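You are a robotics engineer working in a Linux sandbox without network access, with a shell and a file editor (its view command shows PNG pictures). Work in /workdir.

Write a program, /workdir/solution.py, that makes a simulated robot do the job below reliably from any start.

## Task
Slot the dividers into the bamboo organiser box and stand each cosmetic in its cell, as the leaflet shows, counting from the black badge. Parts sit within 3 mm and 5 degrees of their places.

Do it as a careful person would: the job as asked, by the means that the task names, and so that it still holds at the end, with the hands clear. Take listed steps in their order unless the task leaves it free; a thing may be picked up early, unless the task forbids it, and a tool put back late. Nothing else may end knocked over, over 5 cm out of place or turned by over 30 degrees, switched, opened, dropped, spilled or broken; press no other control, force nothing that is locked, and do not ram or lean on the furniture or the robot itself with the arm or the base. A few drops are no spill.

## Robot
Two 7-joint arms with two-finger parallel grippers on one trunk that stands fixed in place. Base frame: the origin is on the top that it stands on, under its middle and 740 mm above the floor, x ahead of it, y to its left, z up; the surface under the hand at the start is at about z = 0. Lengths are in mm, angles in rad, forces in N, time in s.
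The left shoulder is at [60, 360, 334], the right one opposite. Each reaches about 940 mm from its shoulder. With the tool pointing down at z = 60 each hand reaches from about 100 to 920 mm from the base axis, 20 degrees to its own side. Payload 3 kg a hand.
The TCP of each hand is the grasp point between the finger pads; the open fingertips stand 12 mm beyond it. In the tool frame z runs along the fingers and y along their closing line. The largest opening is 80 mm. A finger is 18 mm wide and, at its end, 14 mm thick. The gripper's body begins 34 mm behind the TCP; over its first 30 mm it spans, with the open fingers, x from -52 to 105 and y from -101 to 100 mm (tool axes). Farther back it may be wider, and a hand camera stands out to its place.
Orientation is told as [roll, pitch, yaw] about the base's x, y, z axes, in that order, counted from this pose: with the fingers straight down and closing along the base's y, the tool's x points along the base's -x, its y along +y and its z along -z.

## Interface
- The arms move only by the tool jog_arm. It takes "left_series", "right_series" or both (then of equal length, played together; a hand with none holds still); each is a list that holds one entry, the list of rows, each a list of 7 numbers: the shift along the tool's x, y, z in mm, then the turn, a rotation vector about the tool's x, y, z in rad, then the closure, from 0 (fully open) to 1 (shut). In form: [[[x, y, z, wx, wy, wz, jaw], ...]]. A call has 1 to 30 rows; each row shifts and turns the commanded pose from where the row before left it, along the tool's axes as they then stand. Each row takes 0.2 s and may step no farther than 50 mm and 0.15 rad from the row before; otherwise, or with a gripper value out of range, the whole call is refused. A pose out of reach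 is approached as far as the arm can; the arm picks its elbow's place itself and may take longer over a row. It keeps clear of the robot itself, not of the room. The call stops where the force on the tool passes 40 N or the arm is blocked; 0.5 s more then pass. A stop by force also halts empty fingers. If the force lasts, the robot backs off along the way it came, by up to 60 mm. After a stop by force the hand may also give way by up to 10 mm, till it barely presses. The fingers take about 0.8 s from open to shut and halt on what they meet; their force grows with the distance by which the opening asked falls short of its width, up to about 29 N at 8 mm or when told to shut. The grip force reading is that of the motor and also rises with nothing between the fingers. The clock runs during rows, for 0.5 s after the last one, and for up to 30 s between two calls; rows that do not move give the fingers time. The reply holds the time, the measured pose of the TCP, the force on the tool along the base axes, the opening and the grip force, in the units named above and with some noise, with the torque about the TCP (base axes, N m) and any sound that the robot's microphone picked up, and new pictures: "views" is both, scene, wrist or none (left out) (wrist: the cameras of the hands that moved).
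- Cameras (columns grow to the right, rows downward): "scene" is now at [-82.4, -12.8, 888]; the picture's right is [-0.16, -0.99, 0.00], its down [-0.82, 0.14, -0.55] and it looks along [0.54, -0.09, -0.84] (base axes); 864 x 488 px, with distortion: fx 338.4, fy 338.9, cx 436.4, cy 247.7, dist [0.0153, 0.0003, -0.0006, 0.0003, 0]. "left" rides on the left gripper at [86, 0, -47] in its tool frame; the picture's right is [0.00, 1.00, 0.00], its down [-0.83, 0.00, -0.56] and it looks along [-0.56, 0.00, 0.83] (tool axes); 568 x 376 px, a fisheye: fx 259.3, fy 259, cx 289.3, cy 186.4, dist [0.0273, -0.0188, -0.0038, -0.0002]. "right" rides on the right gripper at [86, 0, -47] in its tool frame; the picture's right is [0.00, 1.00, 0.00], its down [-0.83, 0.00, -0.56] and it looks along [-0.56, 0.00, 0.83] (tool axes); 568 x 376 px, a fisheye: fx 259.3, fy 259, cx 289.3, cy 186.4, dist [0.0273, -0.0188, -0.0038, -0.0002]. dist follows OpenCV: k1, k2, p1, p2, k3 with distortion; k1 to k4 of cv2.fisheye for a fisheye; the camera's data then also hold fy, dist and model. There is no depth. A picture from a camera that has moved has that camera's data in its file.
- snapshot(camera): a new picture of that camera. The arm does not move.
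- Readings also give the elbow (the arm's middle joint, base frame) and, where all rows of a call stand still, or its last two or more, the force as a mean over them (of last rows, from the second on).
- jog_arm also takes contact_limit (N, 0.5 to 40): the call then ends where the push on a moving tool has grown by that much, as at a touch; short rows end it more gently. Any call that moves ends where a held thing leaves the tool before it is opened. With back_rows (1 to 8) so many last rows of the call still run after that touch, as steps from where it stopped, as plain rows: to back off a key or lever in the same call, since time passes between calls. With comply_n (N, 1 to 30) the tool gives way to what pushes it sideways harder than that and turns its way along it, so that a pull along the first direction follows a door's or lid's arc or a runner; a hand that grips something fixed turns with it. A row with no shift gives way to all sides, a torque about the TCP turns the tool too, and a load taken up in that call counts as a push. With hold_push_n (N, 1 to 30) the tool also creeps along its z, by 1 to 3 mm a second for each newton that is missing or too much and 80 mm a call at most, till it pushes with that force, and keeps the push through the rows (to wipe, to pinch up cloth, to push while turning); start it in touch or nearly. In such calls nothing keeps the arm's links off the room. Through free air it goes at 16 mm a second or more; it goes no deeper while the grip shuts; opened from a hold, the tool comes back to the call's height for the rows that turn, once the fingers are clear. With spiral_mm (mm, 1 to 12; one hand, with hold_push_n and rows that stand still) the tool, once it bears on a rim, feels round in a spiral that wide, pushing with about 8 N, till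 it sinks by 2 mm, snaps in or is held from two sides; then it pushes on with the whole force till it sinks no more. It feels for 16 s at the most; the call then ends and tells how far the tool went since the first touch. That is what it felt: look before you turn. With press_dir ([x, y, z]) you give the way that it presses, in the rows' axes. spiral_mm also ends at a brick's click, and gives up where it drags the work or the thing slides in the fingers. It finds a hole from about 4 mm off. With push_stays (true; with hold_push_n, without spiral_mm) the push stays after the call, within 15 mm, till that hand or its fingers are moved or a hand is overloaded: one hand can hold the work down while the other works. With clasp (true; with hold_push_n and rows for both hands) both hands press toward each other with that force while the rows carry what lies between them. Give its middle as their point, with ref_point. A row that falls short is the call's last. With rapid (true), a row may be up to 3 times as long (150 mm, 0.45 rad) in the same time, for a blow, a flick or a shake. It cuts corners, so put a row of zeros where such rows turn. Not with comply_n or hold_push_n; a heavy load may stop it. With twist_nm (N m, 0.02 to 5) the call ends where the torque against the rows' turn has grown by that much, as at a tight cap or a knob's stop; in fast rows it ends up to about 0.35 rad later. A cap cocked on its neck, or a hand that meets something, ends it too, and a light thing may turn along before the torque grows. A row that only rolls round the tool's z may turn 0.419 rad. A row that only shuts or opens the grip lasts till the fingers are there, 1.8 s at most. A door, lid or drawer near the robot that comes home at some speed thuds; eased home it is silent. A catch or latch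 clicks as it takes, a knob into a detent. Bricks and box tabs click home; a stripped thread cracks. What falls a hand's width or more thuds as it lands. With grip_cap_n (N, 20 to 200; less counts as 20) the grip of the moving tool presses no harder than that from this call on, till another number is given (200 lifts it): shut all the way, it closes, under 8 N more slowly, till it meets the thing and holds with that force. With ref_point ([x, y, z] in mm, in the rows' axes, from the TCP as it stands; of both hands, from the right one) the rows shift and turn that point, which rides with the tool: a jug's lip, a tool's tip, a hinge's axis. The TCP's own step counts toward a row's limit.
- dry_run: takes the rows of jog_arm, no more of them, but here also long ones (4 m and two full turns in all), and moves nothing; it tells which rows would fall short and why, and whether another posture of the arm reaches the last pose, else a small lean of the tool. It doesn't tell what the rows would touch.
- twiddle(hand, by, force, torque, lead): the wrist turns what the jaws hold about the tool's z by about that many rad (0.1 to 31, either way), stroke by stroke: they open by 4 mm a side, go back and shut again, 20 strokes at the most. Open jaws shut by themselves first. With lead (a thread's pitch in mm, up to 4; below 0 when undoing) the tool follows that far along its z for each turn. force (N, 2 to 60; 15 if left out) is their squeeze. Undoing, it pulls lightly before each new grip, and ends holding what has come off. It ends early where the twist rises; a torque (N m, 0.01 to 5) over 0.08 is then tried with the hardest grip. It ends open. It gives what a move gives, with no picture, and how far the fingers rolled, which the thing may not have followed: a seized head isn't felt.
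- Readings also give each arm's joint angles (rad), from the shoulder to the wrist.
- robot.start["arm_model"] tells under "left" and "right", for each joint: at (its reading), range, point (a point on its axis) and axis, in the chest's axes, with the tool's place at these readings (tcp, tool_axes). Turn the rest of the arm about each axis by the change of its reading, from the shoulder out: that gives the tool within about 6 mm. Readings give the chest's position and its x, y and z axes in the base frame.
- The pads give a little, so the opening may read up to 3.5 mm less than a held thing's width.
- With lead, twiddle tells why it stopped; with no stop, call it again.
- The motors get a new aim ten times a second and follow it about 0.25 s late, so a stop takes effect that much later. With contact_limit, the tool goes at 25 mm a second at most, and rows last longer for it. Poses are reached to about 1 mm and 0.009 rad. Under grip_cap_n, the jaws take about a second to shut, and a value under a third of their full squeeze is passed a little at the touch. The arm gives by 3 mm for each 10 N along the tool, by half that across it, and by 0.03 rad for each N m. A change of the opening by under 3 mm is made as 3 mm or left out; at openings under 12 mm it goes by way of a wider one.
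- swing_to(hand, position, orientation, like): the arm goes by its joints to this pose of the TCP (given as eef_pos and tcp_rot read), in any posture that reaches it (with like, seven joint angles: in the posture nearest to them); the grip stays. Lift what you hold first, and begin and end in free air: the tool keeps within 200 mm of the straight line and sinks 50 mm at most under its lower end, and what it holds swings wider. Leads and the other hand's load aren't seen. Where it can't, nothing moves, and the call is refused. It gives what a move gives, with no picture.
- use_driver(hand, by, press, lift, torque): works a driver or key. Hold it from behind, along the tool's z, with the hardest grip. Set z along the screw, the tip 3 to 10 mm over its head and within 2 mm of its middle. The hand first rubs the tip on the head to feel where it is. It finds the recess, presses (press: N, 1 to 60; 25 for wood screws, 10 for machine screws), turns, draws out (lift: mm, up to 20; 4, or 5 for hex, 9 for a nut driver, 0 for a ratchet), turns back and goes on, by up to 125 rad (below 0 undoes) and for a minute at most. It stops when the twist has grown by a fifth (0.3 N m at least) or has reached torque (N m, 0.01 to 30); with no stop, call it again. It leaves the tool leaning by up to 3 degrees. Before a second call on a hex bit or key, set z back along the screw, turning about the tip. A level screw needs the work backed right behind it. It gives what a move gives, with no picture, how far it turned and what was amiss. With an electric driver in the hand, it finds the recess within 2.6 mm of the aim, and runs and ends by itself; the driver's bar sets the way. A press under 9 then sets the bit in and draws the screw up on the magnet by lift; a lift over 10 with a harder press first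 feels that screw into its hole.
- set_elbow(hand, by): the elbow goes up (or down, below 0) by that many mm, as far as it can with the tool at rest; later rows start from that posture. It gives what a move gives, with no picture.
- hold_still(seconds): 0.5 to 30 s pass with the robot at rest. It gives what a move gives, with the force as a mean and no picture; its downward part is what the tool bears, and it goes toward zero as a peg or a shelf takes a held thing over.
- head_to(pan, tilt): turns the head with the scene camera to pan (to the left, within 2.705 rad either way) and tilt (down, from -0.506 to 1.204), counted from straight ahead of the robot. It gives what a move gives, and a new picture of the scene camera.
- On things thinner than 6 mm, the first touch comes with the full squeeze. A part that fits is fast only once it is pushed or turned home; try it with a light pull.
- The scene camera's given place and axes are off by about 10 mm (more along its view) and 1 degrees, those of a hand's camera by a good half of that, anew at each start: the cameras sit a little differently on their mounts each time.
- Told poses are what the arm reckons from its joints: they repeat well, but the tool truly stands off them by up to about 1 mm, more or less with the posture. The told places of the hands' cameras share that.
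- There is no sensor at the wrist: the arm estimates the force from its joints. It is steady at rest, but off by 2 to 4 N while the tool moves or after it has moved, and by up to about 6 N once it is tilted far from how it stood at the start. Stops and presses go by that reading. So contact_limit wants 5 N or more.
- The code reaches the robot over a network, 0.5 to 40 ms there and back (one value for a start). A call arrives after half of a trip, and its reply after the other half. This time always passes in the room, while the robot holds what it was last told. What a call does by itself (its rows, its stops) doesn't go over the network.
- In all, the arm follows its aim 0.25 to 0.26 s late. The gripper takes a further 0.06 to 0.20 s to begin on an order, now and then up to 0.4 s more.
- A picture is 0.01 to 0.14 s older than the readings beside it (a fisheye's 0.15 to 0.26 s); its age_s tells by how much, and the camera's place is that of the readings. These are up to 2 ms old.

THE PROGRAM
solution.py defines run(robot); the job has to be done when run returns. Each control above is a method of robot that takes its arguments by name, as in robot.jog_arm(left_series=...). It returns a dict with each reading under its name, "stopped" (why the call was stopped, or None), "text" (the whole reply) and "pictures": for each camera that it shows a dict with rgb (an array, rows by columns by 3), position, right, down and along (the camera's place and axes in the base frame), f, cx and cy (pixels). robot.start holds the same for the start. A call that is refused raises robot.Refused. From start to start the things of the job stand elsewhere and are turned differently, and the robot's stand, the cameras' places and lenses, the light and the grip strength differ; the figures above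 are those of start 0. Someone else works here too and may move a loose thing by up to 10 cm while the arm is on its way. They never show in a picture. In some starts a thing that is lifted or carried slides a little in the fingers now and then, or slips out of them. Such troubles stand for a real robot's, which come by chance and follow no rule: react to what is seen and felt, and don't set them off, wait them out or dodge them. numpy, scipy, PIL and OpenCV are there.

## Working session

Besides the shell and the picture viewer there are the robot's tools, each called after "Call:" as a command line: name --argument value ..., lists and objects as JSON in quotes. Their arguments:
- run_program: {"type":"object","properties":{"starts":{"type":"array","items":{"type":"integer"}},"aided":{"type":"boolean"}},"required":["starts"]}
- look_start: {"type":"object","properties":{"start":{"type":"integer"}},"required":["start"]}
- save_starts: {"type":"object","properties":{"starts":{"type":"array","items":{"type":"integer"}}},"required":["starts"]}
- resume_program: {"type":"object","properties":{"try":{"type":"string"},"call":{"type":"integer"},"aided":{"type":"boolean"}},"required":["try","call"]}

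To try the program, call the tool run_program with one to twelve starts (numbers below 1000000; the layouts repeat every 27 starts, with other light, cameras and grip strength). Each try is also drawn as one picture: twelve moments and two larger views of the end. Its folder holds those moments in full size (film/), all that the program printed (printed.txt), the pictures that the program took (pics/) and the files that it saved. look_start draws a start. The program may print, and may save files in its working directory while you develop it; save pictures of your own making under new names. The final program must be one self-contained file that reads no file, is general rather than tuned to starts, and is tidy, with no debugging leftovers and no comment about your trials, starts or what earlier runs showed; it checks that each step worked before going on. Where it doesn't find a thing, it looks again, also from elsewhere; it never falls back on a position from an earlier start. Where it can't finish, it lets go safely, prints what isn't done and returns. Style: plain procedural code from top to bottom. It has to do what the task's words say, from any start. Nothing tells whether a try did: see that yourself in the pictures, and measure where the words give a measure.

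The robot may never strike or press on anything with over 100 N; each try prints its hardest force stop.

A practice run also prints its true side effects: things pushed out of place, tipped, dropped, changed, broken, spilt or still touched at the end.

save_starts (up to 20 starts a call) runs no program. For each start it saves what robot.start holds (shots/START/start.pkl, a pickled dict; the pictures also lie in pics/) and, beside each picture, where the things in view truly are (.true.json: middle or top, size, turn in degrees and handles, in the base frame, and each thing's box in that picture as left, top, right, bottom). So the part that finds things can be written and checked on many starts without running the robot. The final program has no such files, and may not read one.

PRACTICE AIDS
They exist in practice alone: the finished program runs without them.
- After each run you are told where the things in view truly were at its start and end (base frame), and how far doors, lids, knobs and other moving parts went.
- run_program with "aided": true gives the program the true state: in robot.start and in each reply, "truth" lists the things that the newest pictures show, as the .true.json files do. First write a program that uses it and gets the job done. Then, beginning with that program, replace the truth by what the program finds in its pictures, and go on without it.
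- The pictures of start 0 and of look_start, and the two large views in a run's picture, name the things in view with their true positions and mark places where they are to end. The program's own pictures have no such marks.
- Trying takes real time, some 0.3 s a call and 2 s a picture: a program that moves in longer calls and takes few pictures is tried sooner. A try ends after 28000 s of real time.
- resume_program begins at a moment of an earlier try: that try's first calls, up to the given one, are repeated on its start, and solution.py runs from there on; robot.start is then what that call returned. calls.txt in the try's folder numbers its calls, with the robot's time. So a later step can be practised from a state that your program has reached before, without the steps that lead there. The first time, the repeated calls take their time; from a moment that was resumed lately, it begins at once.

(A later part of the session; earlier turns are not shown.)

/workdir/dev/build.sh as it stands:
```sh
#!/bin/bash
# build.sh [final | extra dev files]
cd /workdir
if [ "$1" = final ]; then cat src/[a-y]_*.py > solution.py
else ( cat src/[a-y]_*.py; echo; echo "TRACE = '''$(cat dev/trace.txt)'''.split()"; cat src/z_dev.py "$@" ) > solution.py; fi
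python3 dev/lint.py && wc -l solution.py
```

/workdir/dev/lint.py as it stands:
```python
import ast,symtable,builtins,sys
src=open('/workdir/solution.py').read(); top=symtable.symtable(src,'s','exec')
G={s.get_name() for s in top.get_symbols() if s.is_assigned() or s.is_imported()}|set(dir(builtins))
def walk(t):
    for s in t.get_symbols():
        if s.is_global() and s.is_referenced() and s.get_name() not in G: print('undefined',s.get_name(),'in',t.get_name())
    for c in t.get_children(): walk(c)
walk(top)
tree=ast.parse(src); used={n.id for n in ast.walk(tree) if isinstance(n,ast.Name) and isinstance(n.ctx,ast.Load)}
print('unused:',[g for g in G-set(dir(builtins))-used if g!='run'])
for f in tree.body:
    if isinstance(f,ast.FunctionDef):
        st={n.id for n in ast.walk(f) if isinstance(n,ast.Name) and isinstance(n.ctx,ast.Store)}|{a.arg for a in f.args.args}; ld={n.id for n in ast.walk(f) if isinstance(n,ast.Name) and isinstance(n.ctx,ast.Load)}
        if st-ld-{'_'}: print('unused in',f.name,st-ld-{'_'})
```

```bash
cd /workdir && dev/build.sh final && cp solution.py dev/final_v3.py && awk 'length>120' solution.py | wc -l && python3 -c "print([(s,s%27) for s in (142,2018,2107,2222,2330,2411,2503,2619,2745,2866)])" && cat src/b_vision.py src/c_search.py
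```

```text
unused: []
1765 solution.py
0
[(142, 7), (2018, 20), (2107, 1), (2222, 8), (2330, 8), (2411, 8), (2503, 19), (2619, 0), (2745, 18), (2866, 4)]
# ---------------------------------------------------------------- pictures

def hue_and_saturation(image):
    hsv = cv2.cvtColor(image.astype(np.float32), cv2.COLOR_RGB2HSV)
    return (hsv[..., 0] + 46) % 360 - 46, hsv[..., 1]


def mat_coloured(rgb):
    red, green, blue = np.moveaxis(rgb / (rgb.mean(-1, keepdims=True) + 1), -1, 0)
    magenta = (red + blue) / 2 - green
    return ((magenta > 0.09) & (magenta < 0.25) & (red - blue > -0.15) & (red - blue < 0.45)
            & (rgb.mean(-1) > 45))


def label_pixels(image):
    hue, saturation = hue_and_saturation(image)
    value = image.max(-1)
    magenta = (image[..., 0] + image[..., 2] - 2 * image[..., 1]) / (2 * image.mean(-1) + 1e-3)
    dark = value < np.clip(0.72 * cv2.blur(value, (41, 41)), 0.48, 0.7)
    masks = {"mat": (magenta > 0.09) & (saturation < 0.36),
             "white": (magenta < 0.1) & (saturation < 0.33) & (value > 0.45),
             "black": (dark | ((value < 0.85) & (magenta < 0.09))) & (saturation < 0.4),
             "glare": (magenta < 0.09) & (saturation < 0.25) & (value < 1.25)}
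    for colour, (low, high, least, most) in HUES.items():
        masks[colour] = ((hue >= low) & (hue < high) & (saturation > least) & (saturation <= most)
                         & (saturation * value > 0.13))
    return sum(LABELS[name] * mask for name, mask in masks.items()).astype(np.uint16)


def new_view(picture, camera):
    """Balances a picture on the mat's colour and labels its pixels."""
    raw = cv2.GaussianBlur(picture["rgb"].astype(np.float32), (0, 0), 0.6)
    smooth = cv2.GaussianBlur(raw, (0, 0), 0.8)
    mat = smooth[mat_coloured(smooth) & (smooth.max(-1) < 245)]
    if len(mat) > 2500:
        camera.gain = (MAT_COLOUR / np.median(mat, axis=0)).astype(np.float32)
    axes = np.stack([picture["right"], picture["down"], picture["along"]], 1)
    view = SimpleNamespace(
        camera=camera, told=pose(picture["position"], Rotation.from_matrix(axes).as_rotvec()),
        focal=np.array([picture["f"], picture.get("fy", picture["f"])]),
        centre=np.array([picture["cx"], picture["cy"]]), dist=picture.get("dist", [0] * 4),
        fisheye=picture.get("model") == "fisheye", gain=camera.gain,
        image=raw * camera.gain, labels=label_pixels(smooth * camera.gain))
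    view.pose = view.told @ camera.mount
    view.valid = np.pad(np.ones(np.subtract(raw.shape[:2], 4), bool), 2)
    if view.fisheye:
        rows, columns = np.indices(view.valid.shape)
        view.valid &= np.hypot(columns - view.centre[0], rows - view.centre[1]) < 1.03 * view.focal[0]
        fingertip = project(view, out_of(view.told, (0, 30, 92)))
        view.valid &= rows < fingertip[1] - 8
    return view


def project(view, points):
    local = into(view.pose, points)
    radius = np.hypot(local[..., 0], local[..., 1]) + 1e-9
    if view.fisheye:
        spread, terms = np.arctan2(radius, local[..., 2]), view.dist[:4]
    else:
        spread, terms = np.minimum(radius / np.maximum(local[..., 2], 1), 3), view.dist[:2]
    scale = spread * np.polyval([*terms[::-1], 1], np.minimum(spread ** 2, 2.5)) / radius
    return view.centre + view.focal * local[..., :2] * scale[..., None]


def labels_at(view, points):
    """The labels of the pixels that show these points, and which of the points are in view."""
    rows, columns = view.labels.shape
    pixels = np.clip(np.rint(project(view, points)), 0, (columns - 1, rows - 1)).astype(int)
    return view.labels[pixels[..., 1], pixels[..., 0]], view.valid[pixels[..., 1], pixels[..., 0]]


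def colours_at(view, points):
    """The colours seen at a two-dimensional array of points."""
    return cv2.remap(view.image, project(view, points).astype(np.float32), None, cv2.INTER_CUBIC)


def in_sight(job, view, points, thing=None):
    """Which points are in the picture and not hidden by any known thing but the given one."""
    visible = labels_at(view, points)[1]
    for other in others(job, thing, view.camera.hand):
        if not visible.any():
            break
        start = into(other.pose, points)[:, None, None]
        ray = into(other.pose, view.pose[:3, 3]) - start + 1e-9
        hits = (other.blocks - start) / ray
        enter, leave = hits.min(2).max(-1), hits.max(2).min(-1)
        visible &= ~((enter < leave) & (leave > 0.01) & (enter < 1)).any(1)
    return visible


# ---------------------------------------------------------------- fitting shapes to pictures

def outline(job, view, thing, frame, creases=False):
    """Visible points of a thing's outline, the outward directions across it, and their labels."""
    eye = into(frame, view.pose[:3, 3])
    points, first, second, labels = np.split(thing.edges, (3, 6, 9), axis=1)
    across = unit(np.cross(np.cross(first, second), eye - points))
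    if thing is job.box:
        across *= np.sign((across * first).sum(1))[:, None]
        rows = np.hstack([points, across, labels])
    else:
        across *= np.sign((across * (first + second)).sum(1))[:, None]
        faces_seen = sum((normal * (eye - points)).sum(1) > 0 for normal in (first, second))
        rows = np.hstack([points, across, labels])[(faces_seen == 1) | (creases & (faces_seen == 2))]
    heights, radii, labels = thing.sides[thing.sides[:, 1] < 0.8 * np.hypot(*eye[:2])].T
    for side in (-1, 1):
        angle = np.arctan2(eye[1], eye[0]) + side * np.arccos(radii / (np.hypot(*eye[:2]) + 1e-9))
        cos, sin = np.cos(angle), np.sin(angle)
        rows = np.vstack([rows, np.stack([radii * cos, radii * sin, heights, cos, sin, 0 * cos, labels], 1)])
    points, labels = np.split(thing.seams, [3], axis=1)
    rays, normals = unit(eye - points), unit(points * (1, 1, 0))
    seams = np.hstack([points, unit(np.cross(np.cross(UP, normals), rays)), labels])
    rows = np.vstack([rows, seams[(rays * normals).sum(1) > 0.25]])
    rows = rows[in_sight(job, view, out_of(frame, rows[:, :3]), thing)]
    return out_of(frame, rows[:, :3]), rows[:, 3:6] @ frame[:3, :3].T, rows[:, 6].astype(int)


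def match_edges(job, view, thing, frame, reach):
    """Looks up to `reach` pixels across the outline for the true edges.

    Gives the points that found one, the directions across (scaled to pixels per mm), the offsets
    in pixels and the number of points that were tried.
    """
    points, across, labels = outline(job, view, thing, frame, reach <= 2 and thing.kind in DIVIDERS)
    if not len(points):
        return points, across, labels, 0
    pixel = np.maximum(np.linalg.norm(points - view.pose[:3, 3], axis=1, keepdims=True), 160) / view.focal[0]
    step = max(0.25, reach / 16)
    offsets = np.arange(-reach - 4 * step, reach + 4.5 * step, step)
    line = points[:, None] + offsets[:, None] * (across * pixel)[:, None]
    colours = colours_at(view, line)
    drop = colours[:, :-8] - colours[:, 8:]
    strength = np.linalg.norm(drop, axis=-1)
    if reach > 2 and thing is job.box:
        strength = drop[..., 1] - drop[..., 2]
    elif reach > 2:
        own = ndimage.uniform_filter1d(1.0 * (labels_at(view, line)[0] & labels[:, None] > 0), 7)
        strength = np.minimum(strength, 0.4) * (0.15 + own[:, :-8] - own[:, 8:])
    strength = ndimage.gaussian_filter1d(strength * (1 - 0.15 * (offsets[4:-4] / reach) ** 2), 1)
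    best = np.clip(strength.argmax(1), 1, strength.shape[1] - 2)
    before, peak, after = (strength[np.arange(len(best)), best + k] for k in (-1, 0, 1))
    found = (peak > 0.05) & (peak > before) & (peak >= after)
    offset = offsets[best + 4] + step * (after - before) / np.maximum(4 * peak - 2 * (before + after), 1e-6)
    return points[found], (across / pixel)[found], offset[found], len(points)


def solve_robustly(slopes, offsets, scale, drift, spread):
    """The step that explains most offsets, while drift plus step stays within about `spread`."""
    step = np.zeros(len(spread))
    stiffness = 1 / np.square(spread)
    for loosening in (4, 3, 2, 1, 1, 1):
        weighted = slopes.T / ((scale * loosening) ** 2 + (offsets - slopes @ step) ** 2) / 4
        step = np.linalg.solve(weighted @ slopes + np.diag(stiffness), weighted @ offsets - stiffness * drift)
    return step


def shifted(frame, step):
    """A pose moved by a shift and a turn about its own origin, both in base axes."""
    return pose(frame[:3, 3] + step[:3], step[3:6]) @ pose(-frame[:3, 3]) @ frame


def fit(job, views, thing, frame, spread, reaches=(10, 6, 4, 2, 2), axes=np.eye(3)):
    """Moves a pose onto the edges in the pictures. `spread` tells how freely it may shift along
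    and turn about each of `axes`. Gives the pose and the share of the outline that matches."""
    drift, match = np.zeros(6), 0.0
    for reach in reaches:
        *found, tried = zip(*[match_edges(job, view, thing, frame, reach) for view in views])
        points, across, offsets = map(np.concatenate, found)
        if len(points) < 8:
            return frame, 0.0
        slopes = np.hstack([across @ axes, np.cross(points - frame[:3, 3], across) @ axes])
        step = solve_robustly(slopes, offsets, reach / 5, drift, spread)
        frame = shifted(frame, np.r_[axes @ step[:3], axes @ step[3:]])
        drift += step
        match = np.sum(np.abs(offsets - slopes @ step) < 1.2) / sum(tried)
    return frame, match


def fit_mount(job, views, camera):
    """Fits the camera's seat on its hand together with the pose of the box."""
    spread = (100, 100, 100, 1e-4, 1e-4, 1, 6, 6, 6, 0.012, 0.012, 0.012)
    box = job.box
    for reach in (20, 20, 14, 10, 6, 4, 3, 2, 2, 2):
        slopes, offsets = [], []
        for view in views:
            points, across, offset, _ = match_edges(job, view, box, box.pose, reach)
            eye, axes = view.pose[:3, 3], view.pose[:3, :3]
            slopes.append(np.hstack([across, np.cross(points - box.pose[:3, 3], across),
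                                     -across @ axes, -np.cross(points - eye, across) @ axes]))
            offsets.append(offset)
        drift = np.r_[np.zeros(6), camera.mount[:3, 3], turn_of(camera.mount)]
        step = solve_robustly(np.vstack(slopes), np.concatenate(offsets), reach / 5, drift, spread)
        box.pose = shifted(box.pose, step[:6] * (1, 1, 1, 0, 0, 1))
        camera.mount = camera.mount @ pose(step[6:9], step[9:])
        for view in views:
            view.pose = view.told @ camera.mount


def likeness(job, views, thing, frame):
    """How well the colours in and round the outline agree with the thing being at this pose,
    from 0 to 1, or None where too little of it would be seen."""
    points, normals = out_of(frame, thing.skin[:, :3]), thing.skin[:, 3:6] @ frame[:3, :3].T
    wanted, agreeing, spilling = [], [], []
    for view in views:
        facing = (normals * unit(view.pose[:3, 3] - points)).sum(1) > 0.25
        facing[facing] = in_sight(job, view, points[facing], thing)
        labels = thing.skin[facing, 6].astype(int)
        wanted += list(labels)
        labels[(labels == LABELS["black"]) & (normals[facing, 2] > 0.8)] |= LABELS["glare"]
        agreeing += list(labels_at(view, points[facing])[0] & labels > 0)
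        rim, across, labels = outline(job, view, thing, frame)
        spilling += list(labels_at(view, rim + 4 * across)[0] & labels > 0)
    wanted, agreeing = np.array(wanted), np.array(agreeing)
    if np.sum(wanted == LABELS[thing.colour]) < 12 or len(spilling) < 12:
        return None
    labels, counts = np.unique(wanted, return_counts=True)
    shares = [max(agreeing[wanted == label].mean(), 0.05) for label in labels]
    return np.exp(np.average(np.log(shares), weights=np.sqrt(counts))) * (1 - np.mean(spilling))


# ---------------------------------------------------------------- finding parts

def label_share(views, points, labels):
    """For each point, the share of the views showing it in which it has its label."""
    hits = count = 0
    for view in views:
        seen, valid = labels_at(view, points)
        hits, count = hits + (valid & (seen & labels > 0)), count + valid
    return hits / np.maximum(count, min(len(views), 3))


def on_mat(job, points, margin):
    return (np.abs(into(job.mat, points)[..., :2]) < job.mat_half + margin).all(-1)


def over_box(job, points, margin=0):
    return (np.abs(into(job.box.pose, points)[..., :2]) < np.add(BOX_OUTER, margin)).all(-1)


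def inside(things, points, margin):
    """Which points lie within any of the things."""
    within = np.zeros(len(points), bool)
    for thing in things:
        local = into(thing.pose, points)[:, None]
        within |= ((local > thing.blocks[:, 0] - margin) & (local < thing.blocks[:, 1] + margin)).all(2).any(1)
    return within


def foot_of(part, frame):
    return out_of(frame, part.edges[:, :3])[:, 2].min()


def floor_at(job, points):
    """The height of the table, the mat or the box's floor under these points."""
    return job.level + np.where(over_box(job, points), BOX_HEIGHT - BOX_DEPTH, -8.0 * ~on_mat(job, points, 0))


def is_upright(part):
    return part.pose is not None and tilt_of(part.pose) < 0.07


def discount_table(job, views):
    """The table is pale too, so beside the mat only what is much brighter counts as white."""
    angles = np.arange(120) * np.pi / 60
    border = np.clip(1.5 * np.c_[np.cos(angles), np.sin(angles), 0 * angles], -1, 1)
    edge, table = (out_of(job.mat, border * (*(job.mat_half + margin), 0)) for margin in (-3, 18))
    for view in views:
        values = colours_at(view, table[None])[0].max(1)[labels_at(view, table)[1]]
        if len(values):
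            beside = cv2.fillPoly(np.ones(view.valid.shape), [np.int32(project(view, edge))], 0) > 0
            view.labels[beside & (view.image.max(-1) < 1.17 * np.median(values))] &= ~np.uint16(LABELS["white"])


def guess_poses(job, views, part, near=None):
    """A few rough poses at which the part would cover pixels of its colours in all views:
    standing or lying anywhere, or in any attitude near a given place."""
    half = job.mat_half + (70 if part.kind in DIVIDERS else 150)
    grid = out_of(job.mat, block_points((*-half, 3), (*half, 63), 6))
    if near is not None:
        grid = grid[np.linalg.norm((grid - near)[:, :2], axis=1) < 110]
    grid = grid[label_share(views, grid, LABELS[part.colour]) > 0.25]
    grid = grid[~inside(others(job, part), grid, 3)]
    if not len(grid):
        return []
    _, patch, crowd = np.unique(grid[:, :2] // 40, axis=0, return_inverse=True, return_counts=True)
    weight = label_share(views, grid, LABELS[part.colour]) ** 6 / np.sqrt(crowd[patch.ravel()] + 10)
    dice, count = job.dice, 4000
    skin = dice.choice(part.skin, 48, replace=False)
    halo = skin[:16, :3] + 9 * skin[:16, 3:6] + 9 * unit(skin[:16, :3] / part.blocks.max((0, 1)))
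    probes, labels = np.vstack([skin[:, :3] - 2 * skin[:, 3:6], halo]), np.r_[skin[:, 6], skin[:16, 6]].astype(int)

    def rate(places, turns):
        points = places[:, None] + probes @ turns.transpose(0, 2, 1)
        share = label_share(views, points, labels)
        return (share * (points[..., 2] > floor_at(job, points) - 2))[:, :48].mean(1) - 0.7 * share[:, 48:].mean(1)

    angles = dice.uniform((-np.pi, -0.6, -np.pi), (np.pi, 0.6, np.pi), (count, 3))
    resting, lying = dice.random(count) < (1 if near is None else 0.3), dice.random(count) < 0.5
    angles[resting, 0], angles[resting, 1] = lying[resting] * np.pi / 2, 0
    turns = Rotation.from_euler("xyz", angles).as_matrix()
    anchors = dice.choice(part.skin[part.skin[:, 6] == LABELS[part.colour], :3], count) * (0.4, 0.4, 1)
    places = dice.choice(grid, count, p=weight / weight.sum()) - (turns @ anchors[..., None])[..., 0]
    places[resting, 2] = (floor_at(job, places) + np.where(lying, *part.blocks.max((0, 1))[1:]))[resting]
    scores = rate(places, turns)
    for stride, kept in zip(np.geomspace(8, 0.7, 50), np.geomspace(400, 60, 50).astype(int)):
        best = np.argsort(-scores)[:kept]
        places, turns, scores, resting = places[best], turns[best], scores[best], resting[best]
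        steps = dice.normal(0, stride, (kept, 3, 2)) * (dice.random((kept, 3, 2)) < 0.4)
        steps[:, 0] *= 3 if part.kind in DIVIDERS else 1
        steps = turns @ steps
        steps[resting] *= [(1, 0), (1, 0), (0, 1)]
        new_places, new_turns = places + steps[..., 0], Rotation.from_rotvec(steps[..., 1] / 35).as_matrix() @ turns
        new_scores = rate(new_places, new_turns)
        better = new_scores >= scores
        places[better], turns[better], scores[better] = new_places[better], new_turns[better], new_scores[better]
    guesses = []
    for i in np.argsort(-scores):
        if all(np.linalg.norm(places[i] - guess[:3, 3]) > (20 if near is None else 5) for guess in guesses):
            guesses.append(pose(places[i], Rotation.from_matrix(turns[i]).as_rotvec()))
    return guesses[:6]


def right_way_up(job, views, part, frame):
    """Of a divider's pose and the same upside down, the one whose notches show in the pictures."""
    _, _, notches, side, _ = DIVIDERS[part.kind]
    probes = np.array([[(x + aside, 0, side * z) for aside in (0, -9, 9)] for x in notches for z in (5, 8, 11, 14)])

    def notch_contrast(candidate):
        contrast = [0.0]
        for view in views:
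            points = out_of(candidate, probes + (0, np.sign(into(candidate, view.pose[:3, 3])[1]), 0))
            colours = colours_at(view, points)[in_sight(job, view, points[:, 0], part)]
            if abs(unit(into(candidate, view.pose[:3, 3]))[1]) > 0.3:
                contrast += list(np.linalg.norm(colours[:, 1:] - colours[:, :1], axis=2).min(1))
        return np.median(contrast)

    return max((frame, frame @ pose(turn=(np.pi, 0, 0))), key=lambda candidate: (
        notch_contrast(candidate) + 0.03 * candidate[2, 2]))


def at_rest(job, part, frame):
    """The nearest pose in which the part stands, on either end, or lies flat on the floor."""
    standing = abs(frame[2, 2]) > 0.7
    axis = frame[:3, 2] if standing else frame[:3, 1]
    if not standing and part.kind in PROFILES:
        axis = unit(UP - frame[:3, 2] * frame[2, 2])
    axis = axis * np.sign(axis[2])
    frame = shifted(frame, np.r_[0, 0, 0, unit(np.cross(axis, UP)) * np.arccos(min(axis[2], 1))])
    return pose(UP * (floor_at(job, frame[:3, 3]) - foot_of(part, frame))) @ frame


def refit(job, views, part, frame, spread, reaches=(6, 4, 3, 2, 2)):
    """Fits a part to the views. Gives the confidence in the fit, from 0 to 1, and the pose."""
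    frame, match = fit(job, views, part, frame, spread, reaches)
    if part.kind in DIVIDERS:
        frame = right_way_up(job, views, part, frame)
    core = out_of(frame, part.skin[:, :3] - 2 * part.skin[:, 3:6])
    buried = np.mean(inside(others(job, part, *job.fixtures), core, 0.5) | (core[:, 2] < floor_at(job, core) - 1))
    return match * (likeness(job, views, part, frame) or 0) * max(1 - 3 * buried, 0), frame


def surest(fits):
    return max(fits, key=lambda found: found[0])


def find_ends(job, views, part, confidence, frame):
    """A divider's long edges also match when it is shifted lengthwise, so this tries such shifts."""
    shifts = range(-40, 41, 8) if part.kind in DIVIDERS and confidence > 0.12 else ()
    return surest([(confidence, frame),
                   *(refit(job, views, part, frame @ pose((x, 0, 0)), ON_TABLE) for x in shifts)])


def best_fit(job, views, part, guesses):
    """The best fit near any of the guesses, with a leaning toward poses at rest."""
    def freely(start):
        confidence, frame = refit(job, views, part, start, ANY_WAY, (10, 7, 5, 4, 3, 2, 2))
        return 0.88 * confidence, frame

    rolls = np.arange(4 if part.kind in DIVIDERS else 1) * np.pi / 4
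    fits = [(0.0, None)]
    for guess in guesses:
        fits.append(surest(freely(guess @ pose(turn=(roll, 0, 0))) for roll in rolls))
        fits.append(freely(fits[-1][1]))
        fits += [refit(job, views, part, at_rest(job, part, start), ON_TABLE) for start in (guess, fits[-1][1])]
    return find_ends(job, views, part, *surest(fits))


def candidates(job, views, part):
    """Where the part may stand or lie, as pairs of confidence and pose."""
    def nearest(frame):
        return sorted(views, key=lambda view: np.linalg.norm(view.pose[:3, 3] - frame[:3, 3]))[:5]

    fits = [refit(job, nearest(guess), part, guess, ON_TABLE) for guess in guess_poses(job, views, part)]
    if fits:
        fits.append(find_ends(job, nearest(surest(fits)[1]), part, *surest(fits)))
    return [(confidence * newness(job, part, frame), frame) for confidence, frame in fits]


def newness(job, part, frame):
    """Discounts a look-alike beside the mat that has been lying there all along."""
    if on_mat(job, frame[:3, 3], -8):
        return 1.0
    return max(1 - 2 * (likeness(job, job.first_views, part, frame) or 0), 0.3)
```

Call:
run_program --starts '[142,2018,2107,2222,2344]'

```text
start 142: the program ran to its end; ended at 2225 s after 1203 calls; force stops 2, the hardest at 48 N; side effects: none; picture: runs/053_start142/film.png
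truly, at the start (base frame, mm): bamboo organiser box middle [467.0, -28.0, 29.0], turned 135.0 degrees; long divider middle [672.0, -148.0, 26.0], turned 135.0 degrees; long divider middle [633.0, -187.0, 26.0], turned 135.0 degrees; short divider middle [590.0, -230.0, 26.0], turned 135.0 degrees; short divider middle [552.0, -269.0, 26.0], turned 135.0 degrees; short divider middle [513.0, -308.0, 26.0], turned 135.0 degrees; nail varnish middle [297.0, 113.0, 45.0], turned 135.0 degrees; nail varnish middle [240.0, -42.0, 45.0], turned 135.0 degrees; nail varnish middle [400.0, 117.0, 45.0], turned 135.0 degrees; nail varnish middle [244.0, 60.0, 45.0], turned 135.0 degrees; lipstick tube middle [301.0, 216.0, 46.0], turned 135.0 degrees; lipstick tube middle [293.0, 11.0, 46.0], turned 135.0 degrees; lipstick tube middle [191.0, 7.0, 46.0], turned 135.0 degrees; balm stick middle [194.0, 110.0, 39.0], turned 135.0 degrees; balm stick middle [346.0, 64.0, 39.0], turned 135.0 degrees; balm stick middle [350.0, 166.0, 39.0], turned 135.0 degrees
truly, at the end (base frame, mm): bamboo organiser box middle [468.0, -29.0, 29.0], turned 135.0 degrees; long divider middle [483.0, -15.0, 32.0], turned 135.0 degrees; long divider middle [455.0, -43.0, 32.0], turned 135.0 degrees; short divider middle [441.0, -1.0, 32.0], turned -135.0 degrees; short divider middle [469.0, -29.0, 32.0], turned -135.0 degrees; short divider middle [497.0, -57.0, 32.0], turned 45.0 degrees; nail varnish middle [482.0, -98.0, 51.0], turned 131.0 degrees; nail varnish middle [454.0, -71.0, 51.0], turned 159.0 degrees; nail varnish middle [426.0, -43.0, 51.0], turned 134.0 degrees; nail varnish middle [398.0, -14.0, 51.0], turned 137.0 degrees; lipstick tube middle [511.0, -70.0, 52.0], turned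 113.0 degrees; lipstick tube middle [483.0, -42.0, 52.0], turned 129.0 degrees; lipstick tube middle [426.0, 16.0, 52.0], turned 110.0 degrees; balm stick middle [539.0, -43.0, 45.0], turned -167.0 degrees; balm stick middle [484.0, 14.0, 45.0], turned 155.0 degrees; balm stick middle [454.0, 43.0, 45.0], turned 123.0 degrees
Setback: the black short divider slipped out of the fingers.
Setback: the black short divider slipped out of the fingers.
Setback: the black short divider is not where it was.
Setback: the black short divider is not where it was.
Setback: the black short divider slipped out of the fingers.
Setback: the right hand did not get to its aim: stopped in row 10 (right hand): the arm was blocked (upper arm on something outside); the commanded pose is now the measured one.
Setback: the right hand did not get to its aim: stopped in row 6 (right hand): the force on the tool passed its limit at 48 N (the readings are from after the stop) (hand on the other arm); the commanded pose is now the measured one.
Setback: the right hand did not get to its aim: stopped in row 6 (right hand): the force on the tool passed its limit at 44 N (the readings are from after the stop); the commanded pose is now the measured one.
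Setback: no free way for the left hand.
Setback: the left hand did not get to its aim: None.
All parts are in place.

start 2018: the program ran to its end; ended at 725 s after 458 calls; force stops 0; side effects: none; picture: runs/053_start2018/film.png
truly, at the start (base frame, mm): bamboo organiser box middle [560.0, -100.0, 29.0], turned 90.0 degrees; long divider middle [620.0, -330.0, 26.0], turned 90.0 degrees; long divider middle [565.0, -330.0, 26.0], turned 90.0 degrees; short divider middle [505.0, -330.0, 26.0], turned 90.0 degrees; short divider middle [450.0, -330.0, 26.0], turned 90.0 degrees; short divider middle [395.0, -330.0, 26.0], turned 90.0 degrees; nail varnish middle [540.0, 120.0, 45.0], turned 90.0 degrees; nail varnish middle [390.0, 50.0, 45.0], turned 90.0 degrees; nail varnish middle [615.0, 50.0, 45.0], turned 90.0 degrees; nail varnish middle [465.0, 120.0, 45.0], turned 90.0 degrees; lipstick tube middle [615.0, 190.0, 46.0], turned 90.0 degrees; lipstick tube middle [465.0, 50.0, 46.0], turned 90.0 degrees; lipstick tube middle [390.0, 120.0, 46.0], turned 90.0 degrees; balm stick middle [465.0, 190.0, 39.0], turned 90.0 degrees; balm stick middle [540.0, 50.0, 39.0], turned 90.0 degrees; balm stick middle [615.0, 120.0, 39.0], turned 90.0 degrees
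truly, at the end (base frame, mm): bamboo organiser box middle [560.0, -101.0, 29.0], turned 90.0 degrees; long divider middle [580.0, -101.0, 32.0], turned 90.0 degrees; long divider middle [540.0, -101.0, 32.0], turned 90.0 degrees; short divider middle [560.0, -101.0, 32.0], turned 0.0 degrees; short divider middle [560.0, -141.0, 32.0], turned -180.0 degrees; short divider middle [560.0, -61.0, 32.0], turned 0.0 degrees; nail varnish middle [521.0, -161.0, 51.0], turned 91.0 degrees; nail varnish middle [520.0, -122.0, 51.0], turned 89.0 degrees; nail varnish middle [520.0, -82.0, 51.0], turned 91.0 degrees; nail varnish middle [520.0, -42.0, 51.0], turned 92.0 degrees; lipstick tube middle [561.0, -162.0, 52.0], turned 94.0 degrees; lipstick tube middle [560.0, -120.0, 52.0], turned 119.0 degrees; lipstick tube middle [560.0, -42.0, 52.0], turned 115.0 degrees; balm stick middle [600.0, -160.0, 45.0], turned 118.0 degrees; balm stick middle [599.0, -81.0, 45.0], turned 86.0 degrees; balm stick middle [599.0, -41.0, 45.0], turned 113.0 degrees
All parts are in place.

start 2107: the program ran to its end; ended at 1167 s after 666 calls; force stops 0; side effects: none; picture: runs/053_start2107/film.png
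truly, at the start (base frame, mm): bamboo organiser box middle [467.0, -28.0, 29.0], turned 135.0 degrees; long divider middle [672.0, -149.0, 26.0], turned 135.0 degrees; long divider middle [633.0, -188.0, 26.0], turned 135.0 degrees; short divider middle [590.0, -230.0, 26.0], turned 135.0 degrees; short divider middle [551.0, -269.0, 26.0], turned 135.0 degrees; short divider middle [513.0, -308.0, 26.0], turned 135.0 degrees; nail varnish middle [297.0, 113.0, 45.0], turned 135.0 degrees; nail varnish middle [240.0, -42.0, 45.0], turned 135.0 degrees; nail varnish middle [400.0, 117.0, 45.0], turned 135.0 degrees; nail varnish middle [244.0, 60.0, 45.0], turned 135.0 degrees; lipstick tube middle [301.0, 216.0, 46.0], turned 135.0 degrees; lipstick tube middle [293.0, 11.0, 46.0], turned 135.0 degrees; lipstick tube middle [191.0, 7.0, 46.0], turned 135.0 degrees; balm stick middle [194.0, 110.0, 39.0], turned 135.0 degrees; balm stick middle [346.0, 64.0, 39.0], turned 135.0 degrees; balm stick middle [350.0, 166.0, 39.0], turned 135.0 degrees
truly, at the end (base frame, mm): bamboo organiser box middle [468.0, -30.0, 29.0], turned 135.0 degrees; long divider middle [482.0, -16.0, 32.0], turned 135.0 degrees; long divider middle [454.0, -44.0, 32.0], turned 135.0 degrees; short divider middle [468.0, -31.0, 32.0], turned -135.0 degrees; short divider middle [497.0, -59.0, 32.0], turned -135.0 degrees; short divider middle [440.0, -2.0, 32.0], turned 45.0 degrees; nail varnish middle [482.0, -101.0, 51.0], turned 135.0 degrees; nail varnish middle [455.0, -74.0, 51.0], turned 136.0 degrees; nail varnish middle [426.0, -46.0, 51.0], turned 138.0 degrees; nail varnish middle [396.0, -16.0, 51.0], turned 132.0 degrees; lipstick tube middle [511.0, -72.0, 52.0], turned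 128.0 degrees; lipstick tube middle [482.0, -44.0, 52.0], turned 130.0 degrees; lipstick tube middle [425.0, 12.0, 52.0], turned 120.0 degrees; balm stick middle [538.0, -45.0, 45.0], turned 98.0 degrees; balm stick middle [482.0, 11.0, 45.0], turned 160.0 degrees; balm stick middle [455.0, 42.0, 45.0], turned 129.0 degrees
Setback: the teal varnish slipped out of the fingers.
Setback: the yellow varnish slipped out of the fingers.
Setback: the green balm slipped out of the fingers.
All parts are in place.

start 2222: the program ran to its end; ended at 827 s after 477 calls; force stops 0; side effects: none; picture: runs/053_start2222/film.png
truly, at the start (base frame, mm): bamboo organiser box middle [467.0, -28.0, 29.0], turned 135.0 degrees; long divider middle [672.0, -149.0, 26.0], turned 135.0 degrees; long divider middle [633.0, -188.0, 26.0], turned 135.0 degrees; short divider middle [590.0, -230.0, 26.0], turned 135.0 degrees; short divider middle [551.0, -269.0, 26.0], turned 135.0 degrees; short divider middle [513.0, -308.0, 26.0], turned 135.0 degrees; nail varnish middle [297.0, 113.0, 45.0], turned 135.0 degrees; nail varnish middle [240.0, -42.0, 45.0], turned 135.0 degrees; nail varnish middle [400.0, 117.0, 45.0], turned 135.0 degrees; nail varnish middle [244.0, 60.0, 45.0], turned 135.0 degrees; lipstick tube middle [301.0, 216.0, 46.0], turned 135.0 degrees; lipstick tube middle [293.0, 11.0, 46.0], turned 135.0 degrees; lipstick tube middle [191.0, 7.0, 46.0], turned 135.0 degrees; balm stick middle [194.0, 110.0, 39.0], turned 135.0 degrees; balm stick middle [346.0, 64.0, 39.0], turned 135.0 degrees; balm stick middle [350.0, 166.0, 39.0], turned 135.0 degrees
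truly, at the end (base frame, mm): bamboo organiser box middle [468.0, -28.0, 29.0], turned 135.0 degrees; long divider middle [483.0, -14.0, 32.0], turned 135.0 degrees; long divider middle [455.0, -42.0, 32.0], turned 135.0 degrees; short divider middle [468.0, -28.0, 32.0], turned -135.0 degrees; short divider middle [497.0, -57.0, 32.0], turned -135.0 degrees; short divider middle [440.0, 0.0, 32.0], turned 45.0 degrees; nail varnish middle [482.0, -98.0, 51.0], turned 133.0 degrees; nail varnish middle [454.0, -71.0, 51.0], turned 142.0 degrees; nail varnish middle [425.0, -43.0, 51.0], turned 133.0 degrees; nail varnish middle [397.0, -13.0, 51.0], turned 136.0 degrees; lipstick tube middle [510.0, -70.0, 52.0], turned 126.0 degrees; lipstick tube middle [482.0, -41.0, 52.0], turned 124.0 degrees; lipstick tube middle [425.0, 15.0, 52.0], turned 123.0 degrees; balm stick middle [539.0, -43.0, 45.0], turned 76.0 degrees; balm stick middle [482.0, 14.0, 45.0], turned 157.0 degrees; balm stick middle [455.0, 43.0, 45.0], turned 131.0 degrees
All parts are in place.

start 2344: the program ran to its end; ended at 1054 s after 638 calls; force stops 0; side effects: none; picture: runs/053_start2344/film.png
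truly, at the start (base frame, mm): bamboo organiser box middle [560.0, -100.0, 29.0], turned 90.0 degrees; long divider middle [620.0, -330.0, 26.0], turned 90.0 degrees; long divider middle [565.0, -330.0, 26.0], turned 90.0 degrees; short divider middle [505.0, -330.0, 26.0], turned 90.0 degrees; short divider middle [450.0, -330.0, 26.0], turned 90.0 degrees; short divider middle [395.0, -330.0, 26.0], turned 90.0 degrees; nail varnish middle [540.0, 120.0, 45.0], turned 90.0 degrees; nail varnish middle [390.0, 50.0, 45.0], turned 90.0 degrees; nail varnish middle [615.0, 50.0, 45.0], turned 90.0 degrees; nail varnish middle [465.0, 120.0, 45.0], turned 90.0 degrees; lipstick tube middle [615.0, 190.0, 46.0], turned 90.0 degrees; lipstick tube middle [465.0, 50.0, 46.0], turned 90.0 degrees; lipstick tube middle [390.0, 120.0, 46.0], turned 90.0 degrees; balm stick middle [465.0, 190.0, 39.0], turned 90.0 degrees; balm stick middle [540.0, 50.0, 39.0], turned 90.0 degrees; balm stick middle [615.0, 120.0, 39.0], turned 90.0 degrees
truly, at the end (base frame, mm): bamboo organiser box middle [560.0, -101.0, 29.0], turned 91.0 degrees; long divider middle [580.0, -101.0, 32.0], turned 91.0 degrees; long divider middle [540.0, -101.0, 32.0], turned 90.0 degrees; short divider middle [560.0, -101.0, 32.0], turned 0.0 degrees; short divider middle [560.0, -141.0, 32.0], turned -180.0 degrees; short divider middle [560.0, -61.0, 32.0], turned 0.0 degrees; nail varnish middle [521.0, -163.0, 51.0], turned 89.0 degrees; nail varnish middle [520.0, -122.0, 51.0], turned 92.0 degrees; nail varnish middle [521.0, -82.0, 51.0], turned 93.0 degrees; nail varnish middle [521.0, -42.0, 51.0], turned 94.0 degrees; lipstick tube middle [561.0, -162.0, 52.0], turned 89.0 degrees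; lipstick tube middle [561.0, -121.0, 52.0], turned 115.0 degrees; lipstick tube middle [560.0, -41.0, 52.0], turned 117.0 degrees; balm stick middle [602.0, -160.0, 45.0], turned 107.0 degrees; balm stick middle [600.0, -81.0, 45.0], turned 164.0 degrees; balm stick middle [600.0, -41.0, 45.0], turned 120.0 degrees
Setback: the pink lipstick slipped out of the fingers.
Setback: the blue balm slipped out of the fingers.
All parts are in place.
```

```bash
cd /workdir && head -5 runs/053_start142/calls.txt | cut -c1-300; grep -n -i -E "stopp|block|swing" runs/053_start142/calls.txt | cut -c1-260 | head -40; cat dev/mk.py dev/mv.sh dev/mp.py
```

```text
1 3.2 s jog_arm
2 6.3 s jog_arm
3 6.3 s snapshot
4 7.1 s dry_run
5 14.0 s jog_arm
842:842 1568.5 s swing_to
# mk.py run call 'DROPS literal' 'python to run'  -> dev solution that restores the job state at that picture call
import sys,pickle,base64,subprocess
o=pickle.load(open(f'/workdir/runs/{sys.argv[1]}/out.pkl','rb'))
i=next(i for i,r in enumerate(o['pics']) if r['n']>=int(sys.argv[2])); print('resume at',o['pics'][i]['n'],o['pics'][i]['stack'][-3:],'next',o['pics'][i+1]['stack'][-2:])
open('/tmp/x.py','w').write(f'''
import base64
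STATE=pickle.loads(base64.b64decode({base64.b64encode(pickle.dumps(o['pics'][i+1]['job']))!r}))
DROPS={sys.argv[3]}
'''+open('/workdir/dev/inject.py').read()+'''
def _run(robot):
    s=STATE
    job=SimpleNamespace(robot=robot,arms=[new_arm(robot.start,"left",1),new_arm(robot.start,"right",-1)],box=new_box(),parts=[],fixtures=[],level=s['level'],mat=s['mat'],mat_half=s['mat_half'],first_views=[],dice=np.random.default_rng(0))
    job.box.pose=s['box']; DEV.job=job
    for k,c,p,g,pl in s['parts']:
        t=new_divider(k) if k in DIVIDERS else new_cosmetic(k,c); t.pose,t.goal,t.placed=p,g,pl; job.parts.append(t)
    for k,b,p in s['fixtures']: job.fixtures.append(new_obstacle(k,*b[0],12 if k=='leaflet' else 4,p))
    for a in job.arms: a.camera.mount=s['arms'][a.name][1]; a.gap=a.opening
    P=lambda *k: [p for p in job.parts if p.kind in k or name_of(p) in k]
    '''+sys.argv[4]+'''
    print([name_of(p) for p in job.parts if not p.placed])
''')
subprocess.run(['/workdir/dev/build.sh','/tmp/x.py'])
#!/bin/bash
awk -v a=$2 -v b=$3 '$1>=a && $1<=b' /workdir/runs/$1/moves.txt | python3 -c "
import sys,re
for l in sys.stdin:
    m=re.findall(r'\[([-0-9., ]+)\]',l); w=l.split(); R=lambda s,n=None:str([round(float(x),n) for x in s.split(',')]).replace(',','')
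    print(w[0],w[2][-20:],w[3][0],w[4],R(m[0]),R(m[1],1),R(m[3],1),R(m[4]) if len(m)>4 else '',l[l.index('[\''):].strip()[2:${W:-110}] if '[\'' in l else '')
"
import sys,glob
from PIL import Image,ImageDraw
d=sys.argv[1]; ns=sys.argv[2:]; c=3 if len(ns)>4 else 2
W=Image.new('RGB',(568*c,376*((len(ns)+c-1)//c)))
for i,n in enumerate(ns):
    p=glob.glob(f'{d}/pics/{int(n):03d}_*.png')[0]; im=Image.open(p).convert('RGB').resize((568,376)); ImageDraw.Draw(im).text((4,4),p.split('/')[-1],fill='yellow')
    W.paste(im,((i%c)*568,(i//c)*376))
W.save('/workdir/dev/m.png')
```

View /workdir/runs/053_start142/film.png

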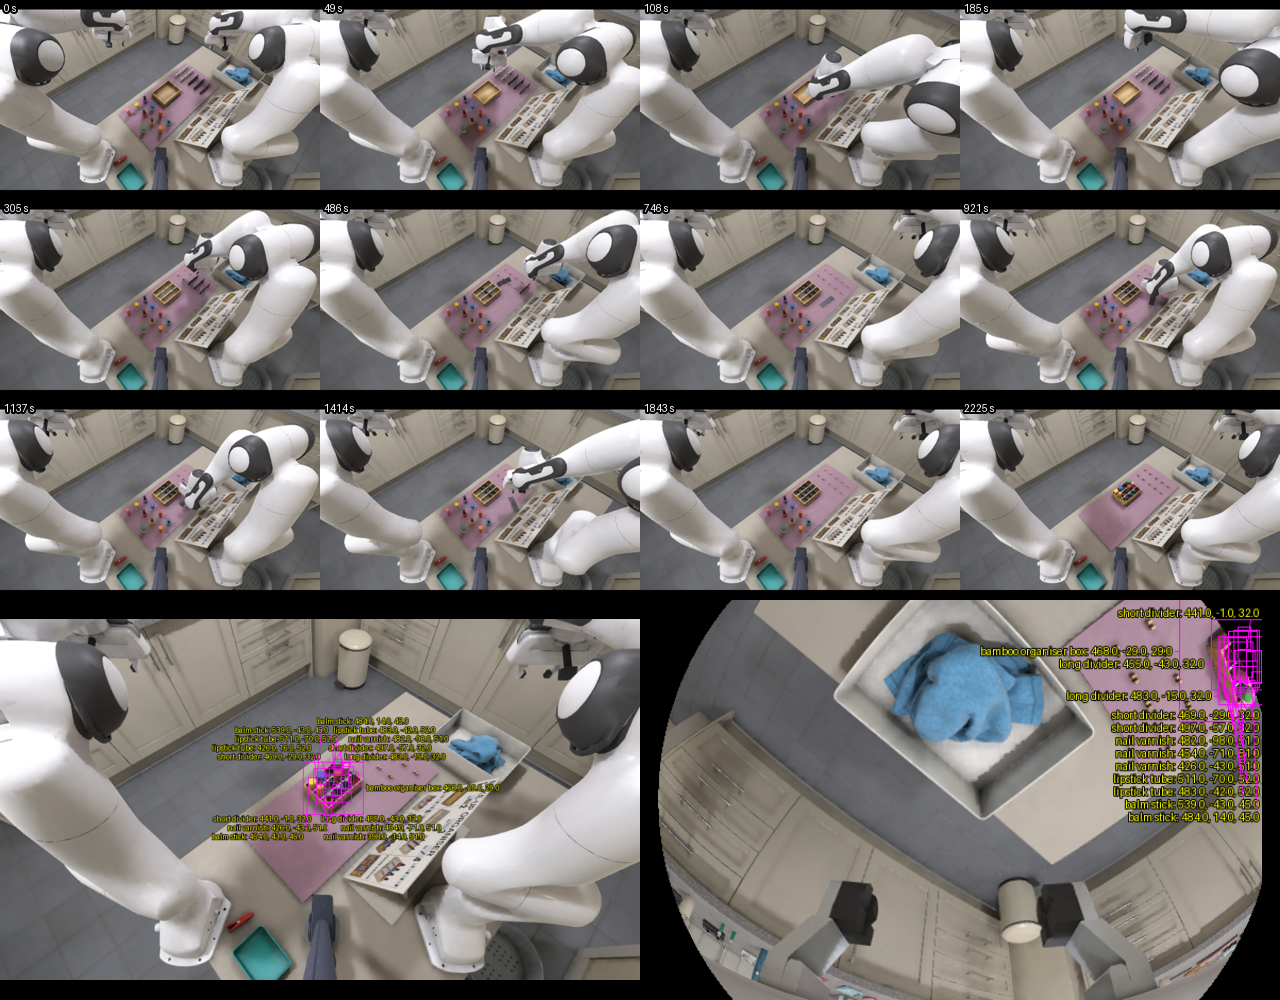

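```bash
cd /workdir && dev/build.sh && awk '$1>=740 && $1<=860' runs/053_start142/calls.txt | awk '{printf "%s:%s:%s ", $1,$2,substr($4,1,4)}'; ls runs/053_start142/pics | grep png | awk -F_ '$1>=230 && $1<=900' | tr '\n' ' ' | sed 's/_right.png/r/g; s/_left.png/l/g'
```

```text
unused: ['sys']
1843 solution.py
740:1361.5:jog_ 741:1362.8:hold 742:1362.8:snap 743:1378.3:jog_ 744:1379.6:jog_ 745:1379.7:dry_ 746:1386.2:jog_ 747:1387.3:jog_ 748:1388.5:hold 749:1388.5:snap 750:1395.8:jog_ 751:1396.9:jog_ 752:1397.0:dry_ 753:1401.9:jog_ 754:1403.1:hold 755:1403.1:snap 756:1403.2:dry_ 757:1406.9:jog_ 758:1408.1:hold 759:1408.1:snap 760:1408.1:dry_ 761:1411.9:jog_ 762:1412.7:set_ 763:1413.9:hold 764:1413.9:snap 765:1419.7:dry_ 766:1426.2:jog_ 767:1427.7:jog_ 768:1428.9:hold 769:1428.9:snap 770:1428.9:dry_ 771:1432.7:jog_ 772:1433.9:hold 773:1433.9:snap 774:1433.9:dry_ 775:1437.6:jog_ 776:1438.8:hold 777:1438.8:snap 778:1438.9:dry_ 779:1442.6:jog_ 780:1443.8:hold 781:1443.8:snap 782:1451.9:jog_ 783:1454.2:jog_ 784:1454.2:dry_ 785:1454.3:dry_ 786:1454.3:dry_ 787:1459.2:jog_ 788:1460.4:hold 789:1460.4:snap 790:1464.6:jog_ 791:1466.2:jog_ 792:1467.9:jog_ 793:1470.5:jog_ 794:1473.0:jog_ 795:1478.0:jog_ 796:1478.1:dry_ 797:1480.6:jog_ 798:1481.5:set_ 799:1484.4:jog_ 800:1485.7:set_ 801:1486.8:jog_ 802:1488.0:hold 803:1488.0:snap 804:1490.4:jog_ 805:1491.2:set_ 806:1491.2:dry_ 807:1493.9:jog_ 808:1494.7:set_ 809:1494.8:dry_ 810:1500.7:jog_ 811:1501.9:hold 812:1501.9:snap 813:1503.7:jog_ 814:1505.4:jog_ 815:1507.3:jog_ 816:1509.2:jog_ 817:1515.7:jog_ 818:1517.7:jog_ 819:1518.6:jog_ 820:1519.8:set_ 821:1522.1:jog_ 822:1526.6:jog_ 823:1527.4:set_ 824:1527.5:dry_ 825:1531.9:jog_ 826:1531.9:dry_ 827:1533.4:jog_ 828:1534.6:hold 829:1534.6:snap 830:1540.2:jog_ 831:1540.3:dry_ 832:1547.0:jog_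 833:1548.3:jog_ 834:1549.5:hold 835:1549.5:snap 836:1549.6:dry_ 837:1555.5:jog_ 838:1556.7:hold 839:1556.7:snap 840:1562.9:jog_ 841:1564.2:set_ 842:1568.5:swin 843:1569.8:jog_ 844:1569.9:dry_ 845:1575.6:jog_ 846:1576.4:set_ 847:1577.6:hold 848:1577.6:snap 849:1583.4:jog_ 850:1583.4:dry_ 851:1587.1:jog_ 852:1588.3:hold 853:1588.3:snap 854:1588.4:dry_ 855:1594.3:jog_ 856:1595.5:hold 857:1595.6:snap 858:1595.6:dry_ 859:1597.7:jog_ 860:1598.9:hold 236l 244r 248r 255l 262r 266r 273r 279r 283r 287r 291r 296r 303r 313r 320r 327r 336r 340r 344r 348r 354l 360r 365r 370r 377l 385r 393r 401r 405r 409r 414r 422r 433l 440r 445r 451r 455r 459r 464l 472l 480r 484r 488r 494r 498r 502r 509l 520r 536l 548r 556l 559l 562r 575l 581r 585r 593l 598r 602r 609r 614r 618r 623r 627r 636r 651l 664r 671l 674l 677r 690l 696r 700r 707l 713r 718r 725r 734l 740r 744r 748r 757r 767l 773r 777r 784l 790r 794r 798r 802r 809l 815r 819r 825r 830r 834r 838r 842r 850r 864r 874l 891l 897r 
```

Call:
run_program --starts '[142]' --aided true

```text
start 142: the program ran to its end; ended at 1173 s after 687 calls; force stops 0; side effects: none; picture: runs/054_start142/film.png
truly, at the start (base frame, mm): bamboo organiser box middle [467.0, -28.0, 29.0], turned 135.0 degrees; long divider middle [672.0, -148.0, 26.0], turned 135.0 degrees; long divider middle [633.0, -187.0, 26.0], turned 135.0 degrees; short divider middle [590.0, -230.0, 26.0], turned 135.0 degrees; short divider middle [552.0, -269.0, 26.0], turned 135.0 degrees; short divider middle [513.0, -308.0, 26.0], turned 135.0 degrees; nail varnish middle [297.0, 113.0, 45.0], turned 135.0 degrees; nail varnish middle [240.0, -42.0, 45.0], turned 135.0 degrees; nail varnish middle [400.0, 117.0, 45.0], turned 135.0 degrees; nail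 varnish middle [244.0, 60.0, 45.0], turned 135.0 degrees; lipstick tube middle [301.0, 216.0, 46.0], turned 135.0 degrees; lipstick tube middle [293.0, 11.0, 46.0], turned 135.0 degrees; lipstick tube middle [191.0, 7.0, 46.0], turned 135.0 degrees; balm stick middle [194.0, 110.0, 39.0], turned 135.0 degrees; balm stick middle [346.0, 64.0, 39.0], turned 135.0 degrees; balm stick middle [350.0, 166.0, 39.0], turned 135.0 degrees
truly, at the end (base frame, mm): bamboo organiser box middle [467.0, -30.0, 29.0], turned 135.0 degrees; long divider middle [481.0, -16.0, 32.0], turned 135.0 degrees; long divider middle [453.0, -44.0, 32.0], turned 135.0 degrees; short divider middle [467.0, -30.0, 32.0], turned -135.0 degrees; short divider middle [495.0, -58.0, 32.0], turned 45.0 degrees; short divider middle [439.0, -1.0, 32.0], turned 45.0 degrees; nail varnish middle [481.0, -99.0, 51.0], turned 136.0 degrees; nail varnish middle [452.0, -72.0, 51.0], turned 148.0 degrees; nail varnish middle [424.0, -44.0, 51.0], turned 135.0 degrees; nail varnish middle [396.0, -15.0, 51.0], turned 137.0 degrees; lipstick tube middle [509.0, -71.0, 52.0], turned 122.0 degrees; lipstick tube middle [481.0, -44.0, 52.0], turned 130.0 degrees; lipstick tube middle [424.0, 13.0, 52.0], turned 115.0 degrees; balm stick middle [538.0, -43.0, 45.0], turned -154.0 degrees; balm stick middle [481.0, 13.0, 45.0], turned 153.0 degrees; balm stick middle [452.0, 42.0, 45.0], turned 125.0 degrees
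Setback: the green balm slipped out of the fingers.
Setback: the green balm slipped out of the fingers.
All parts are in place.
```

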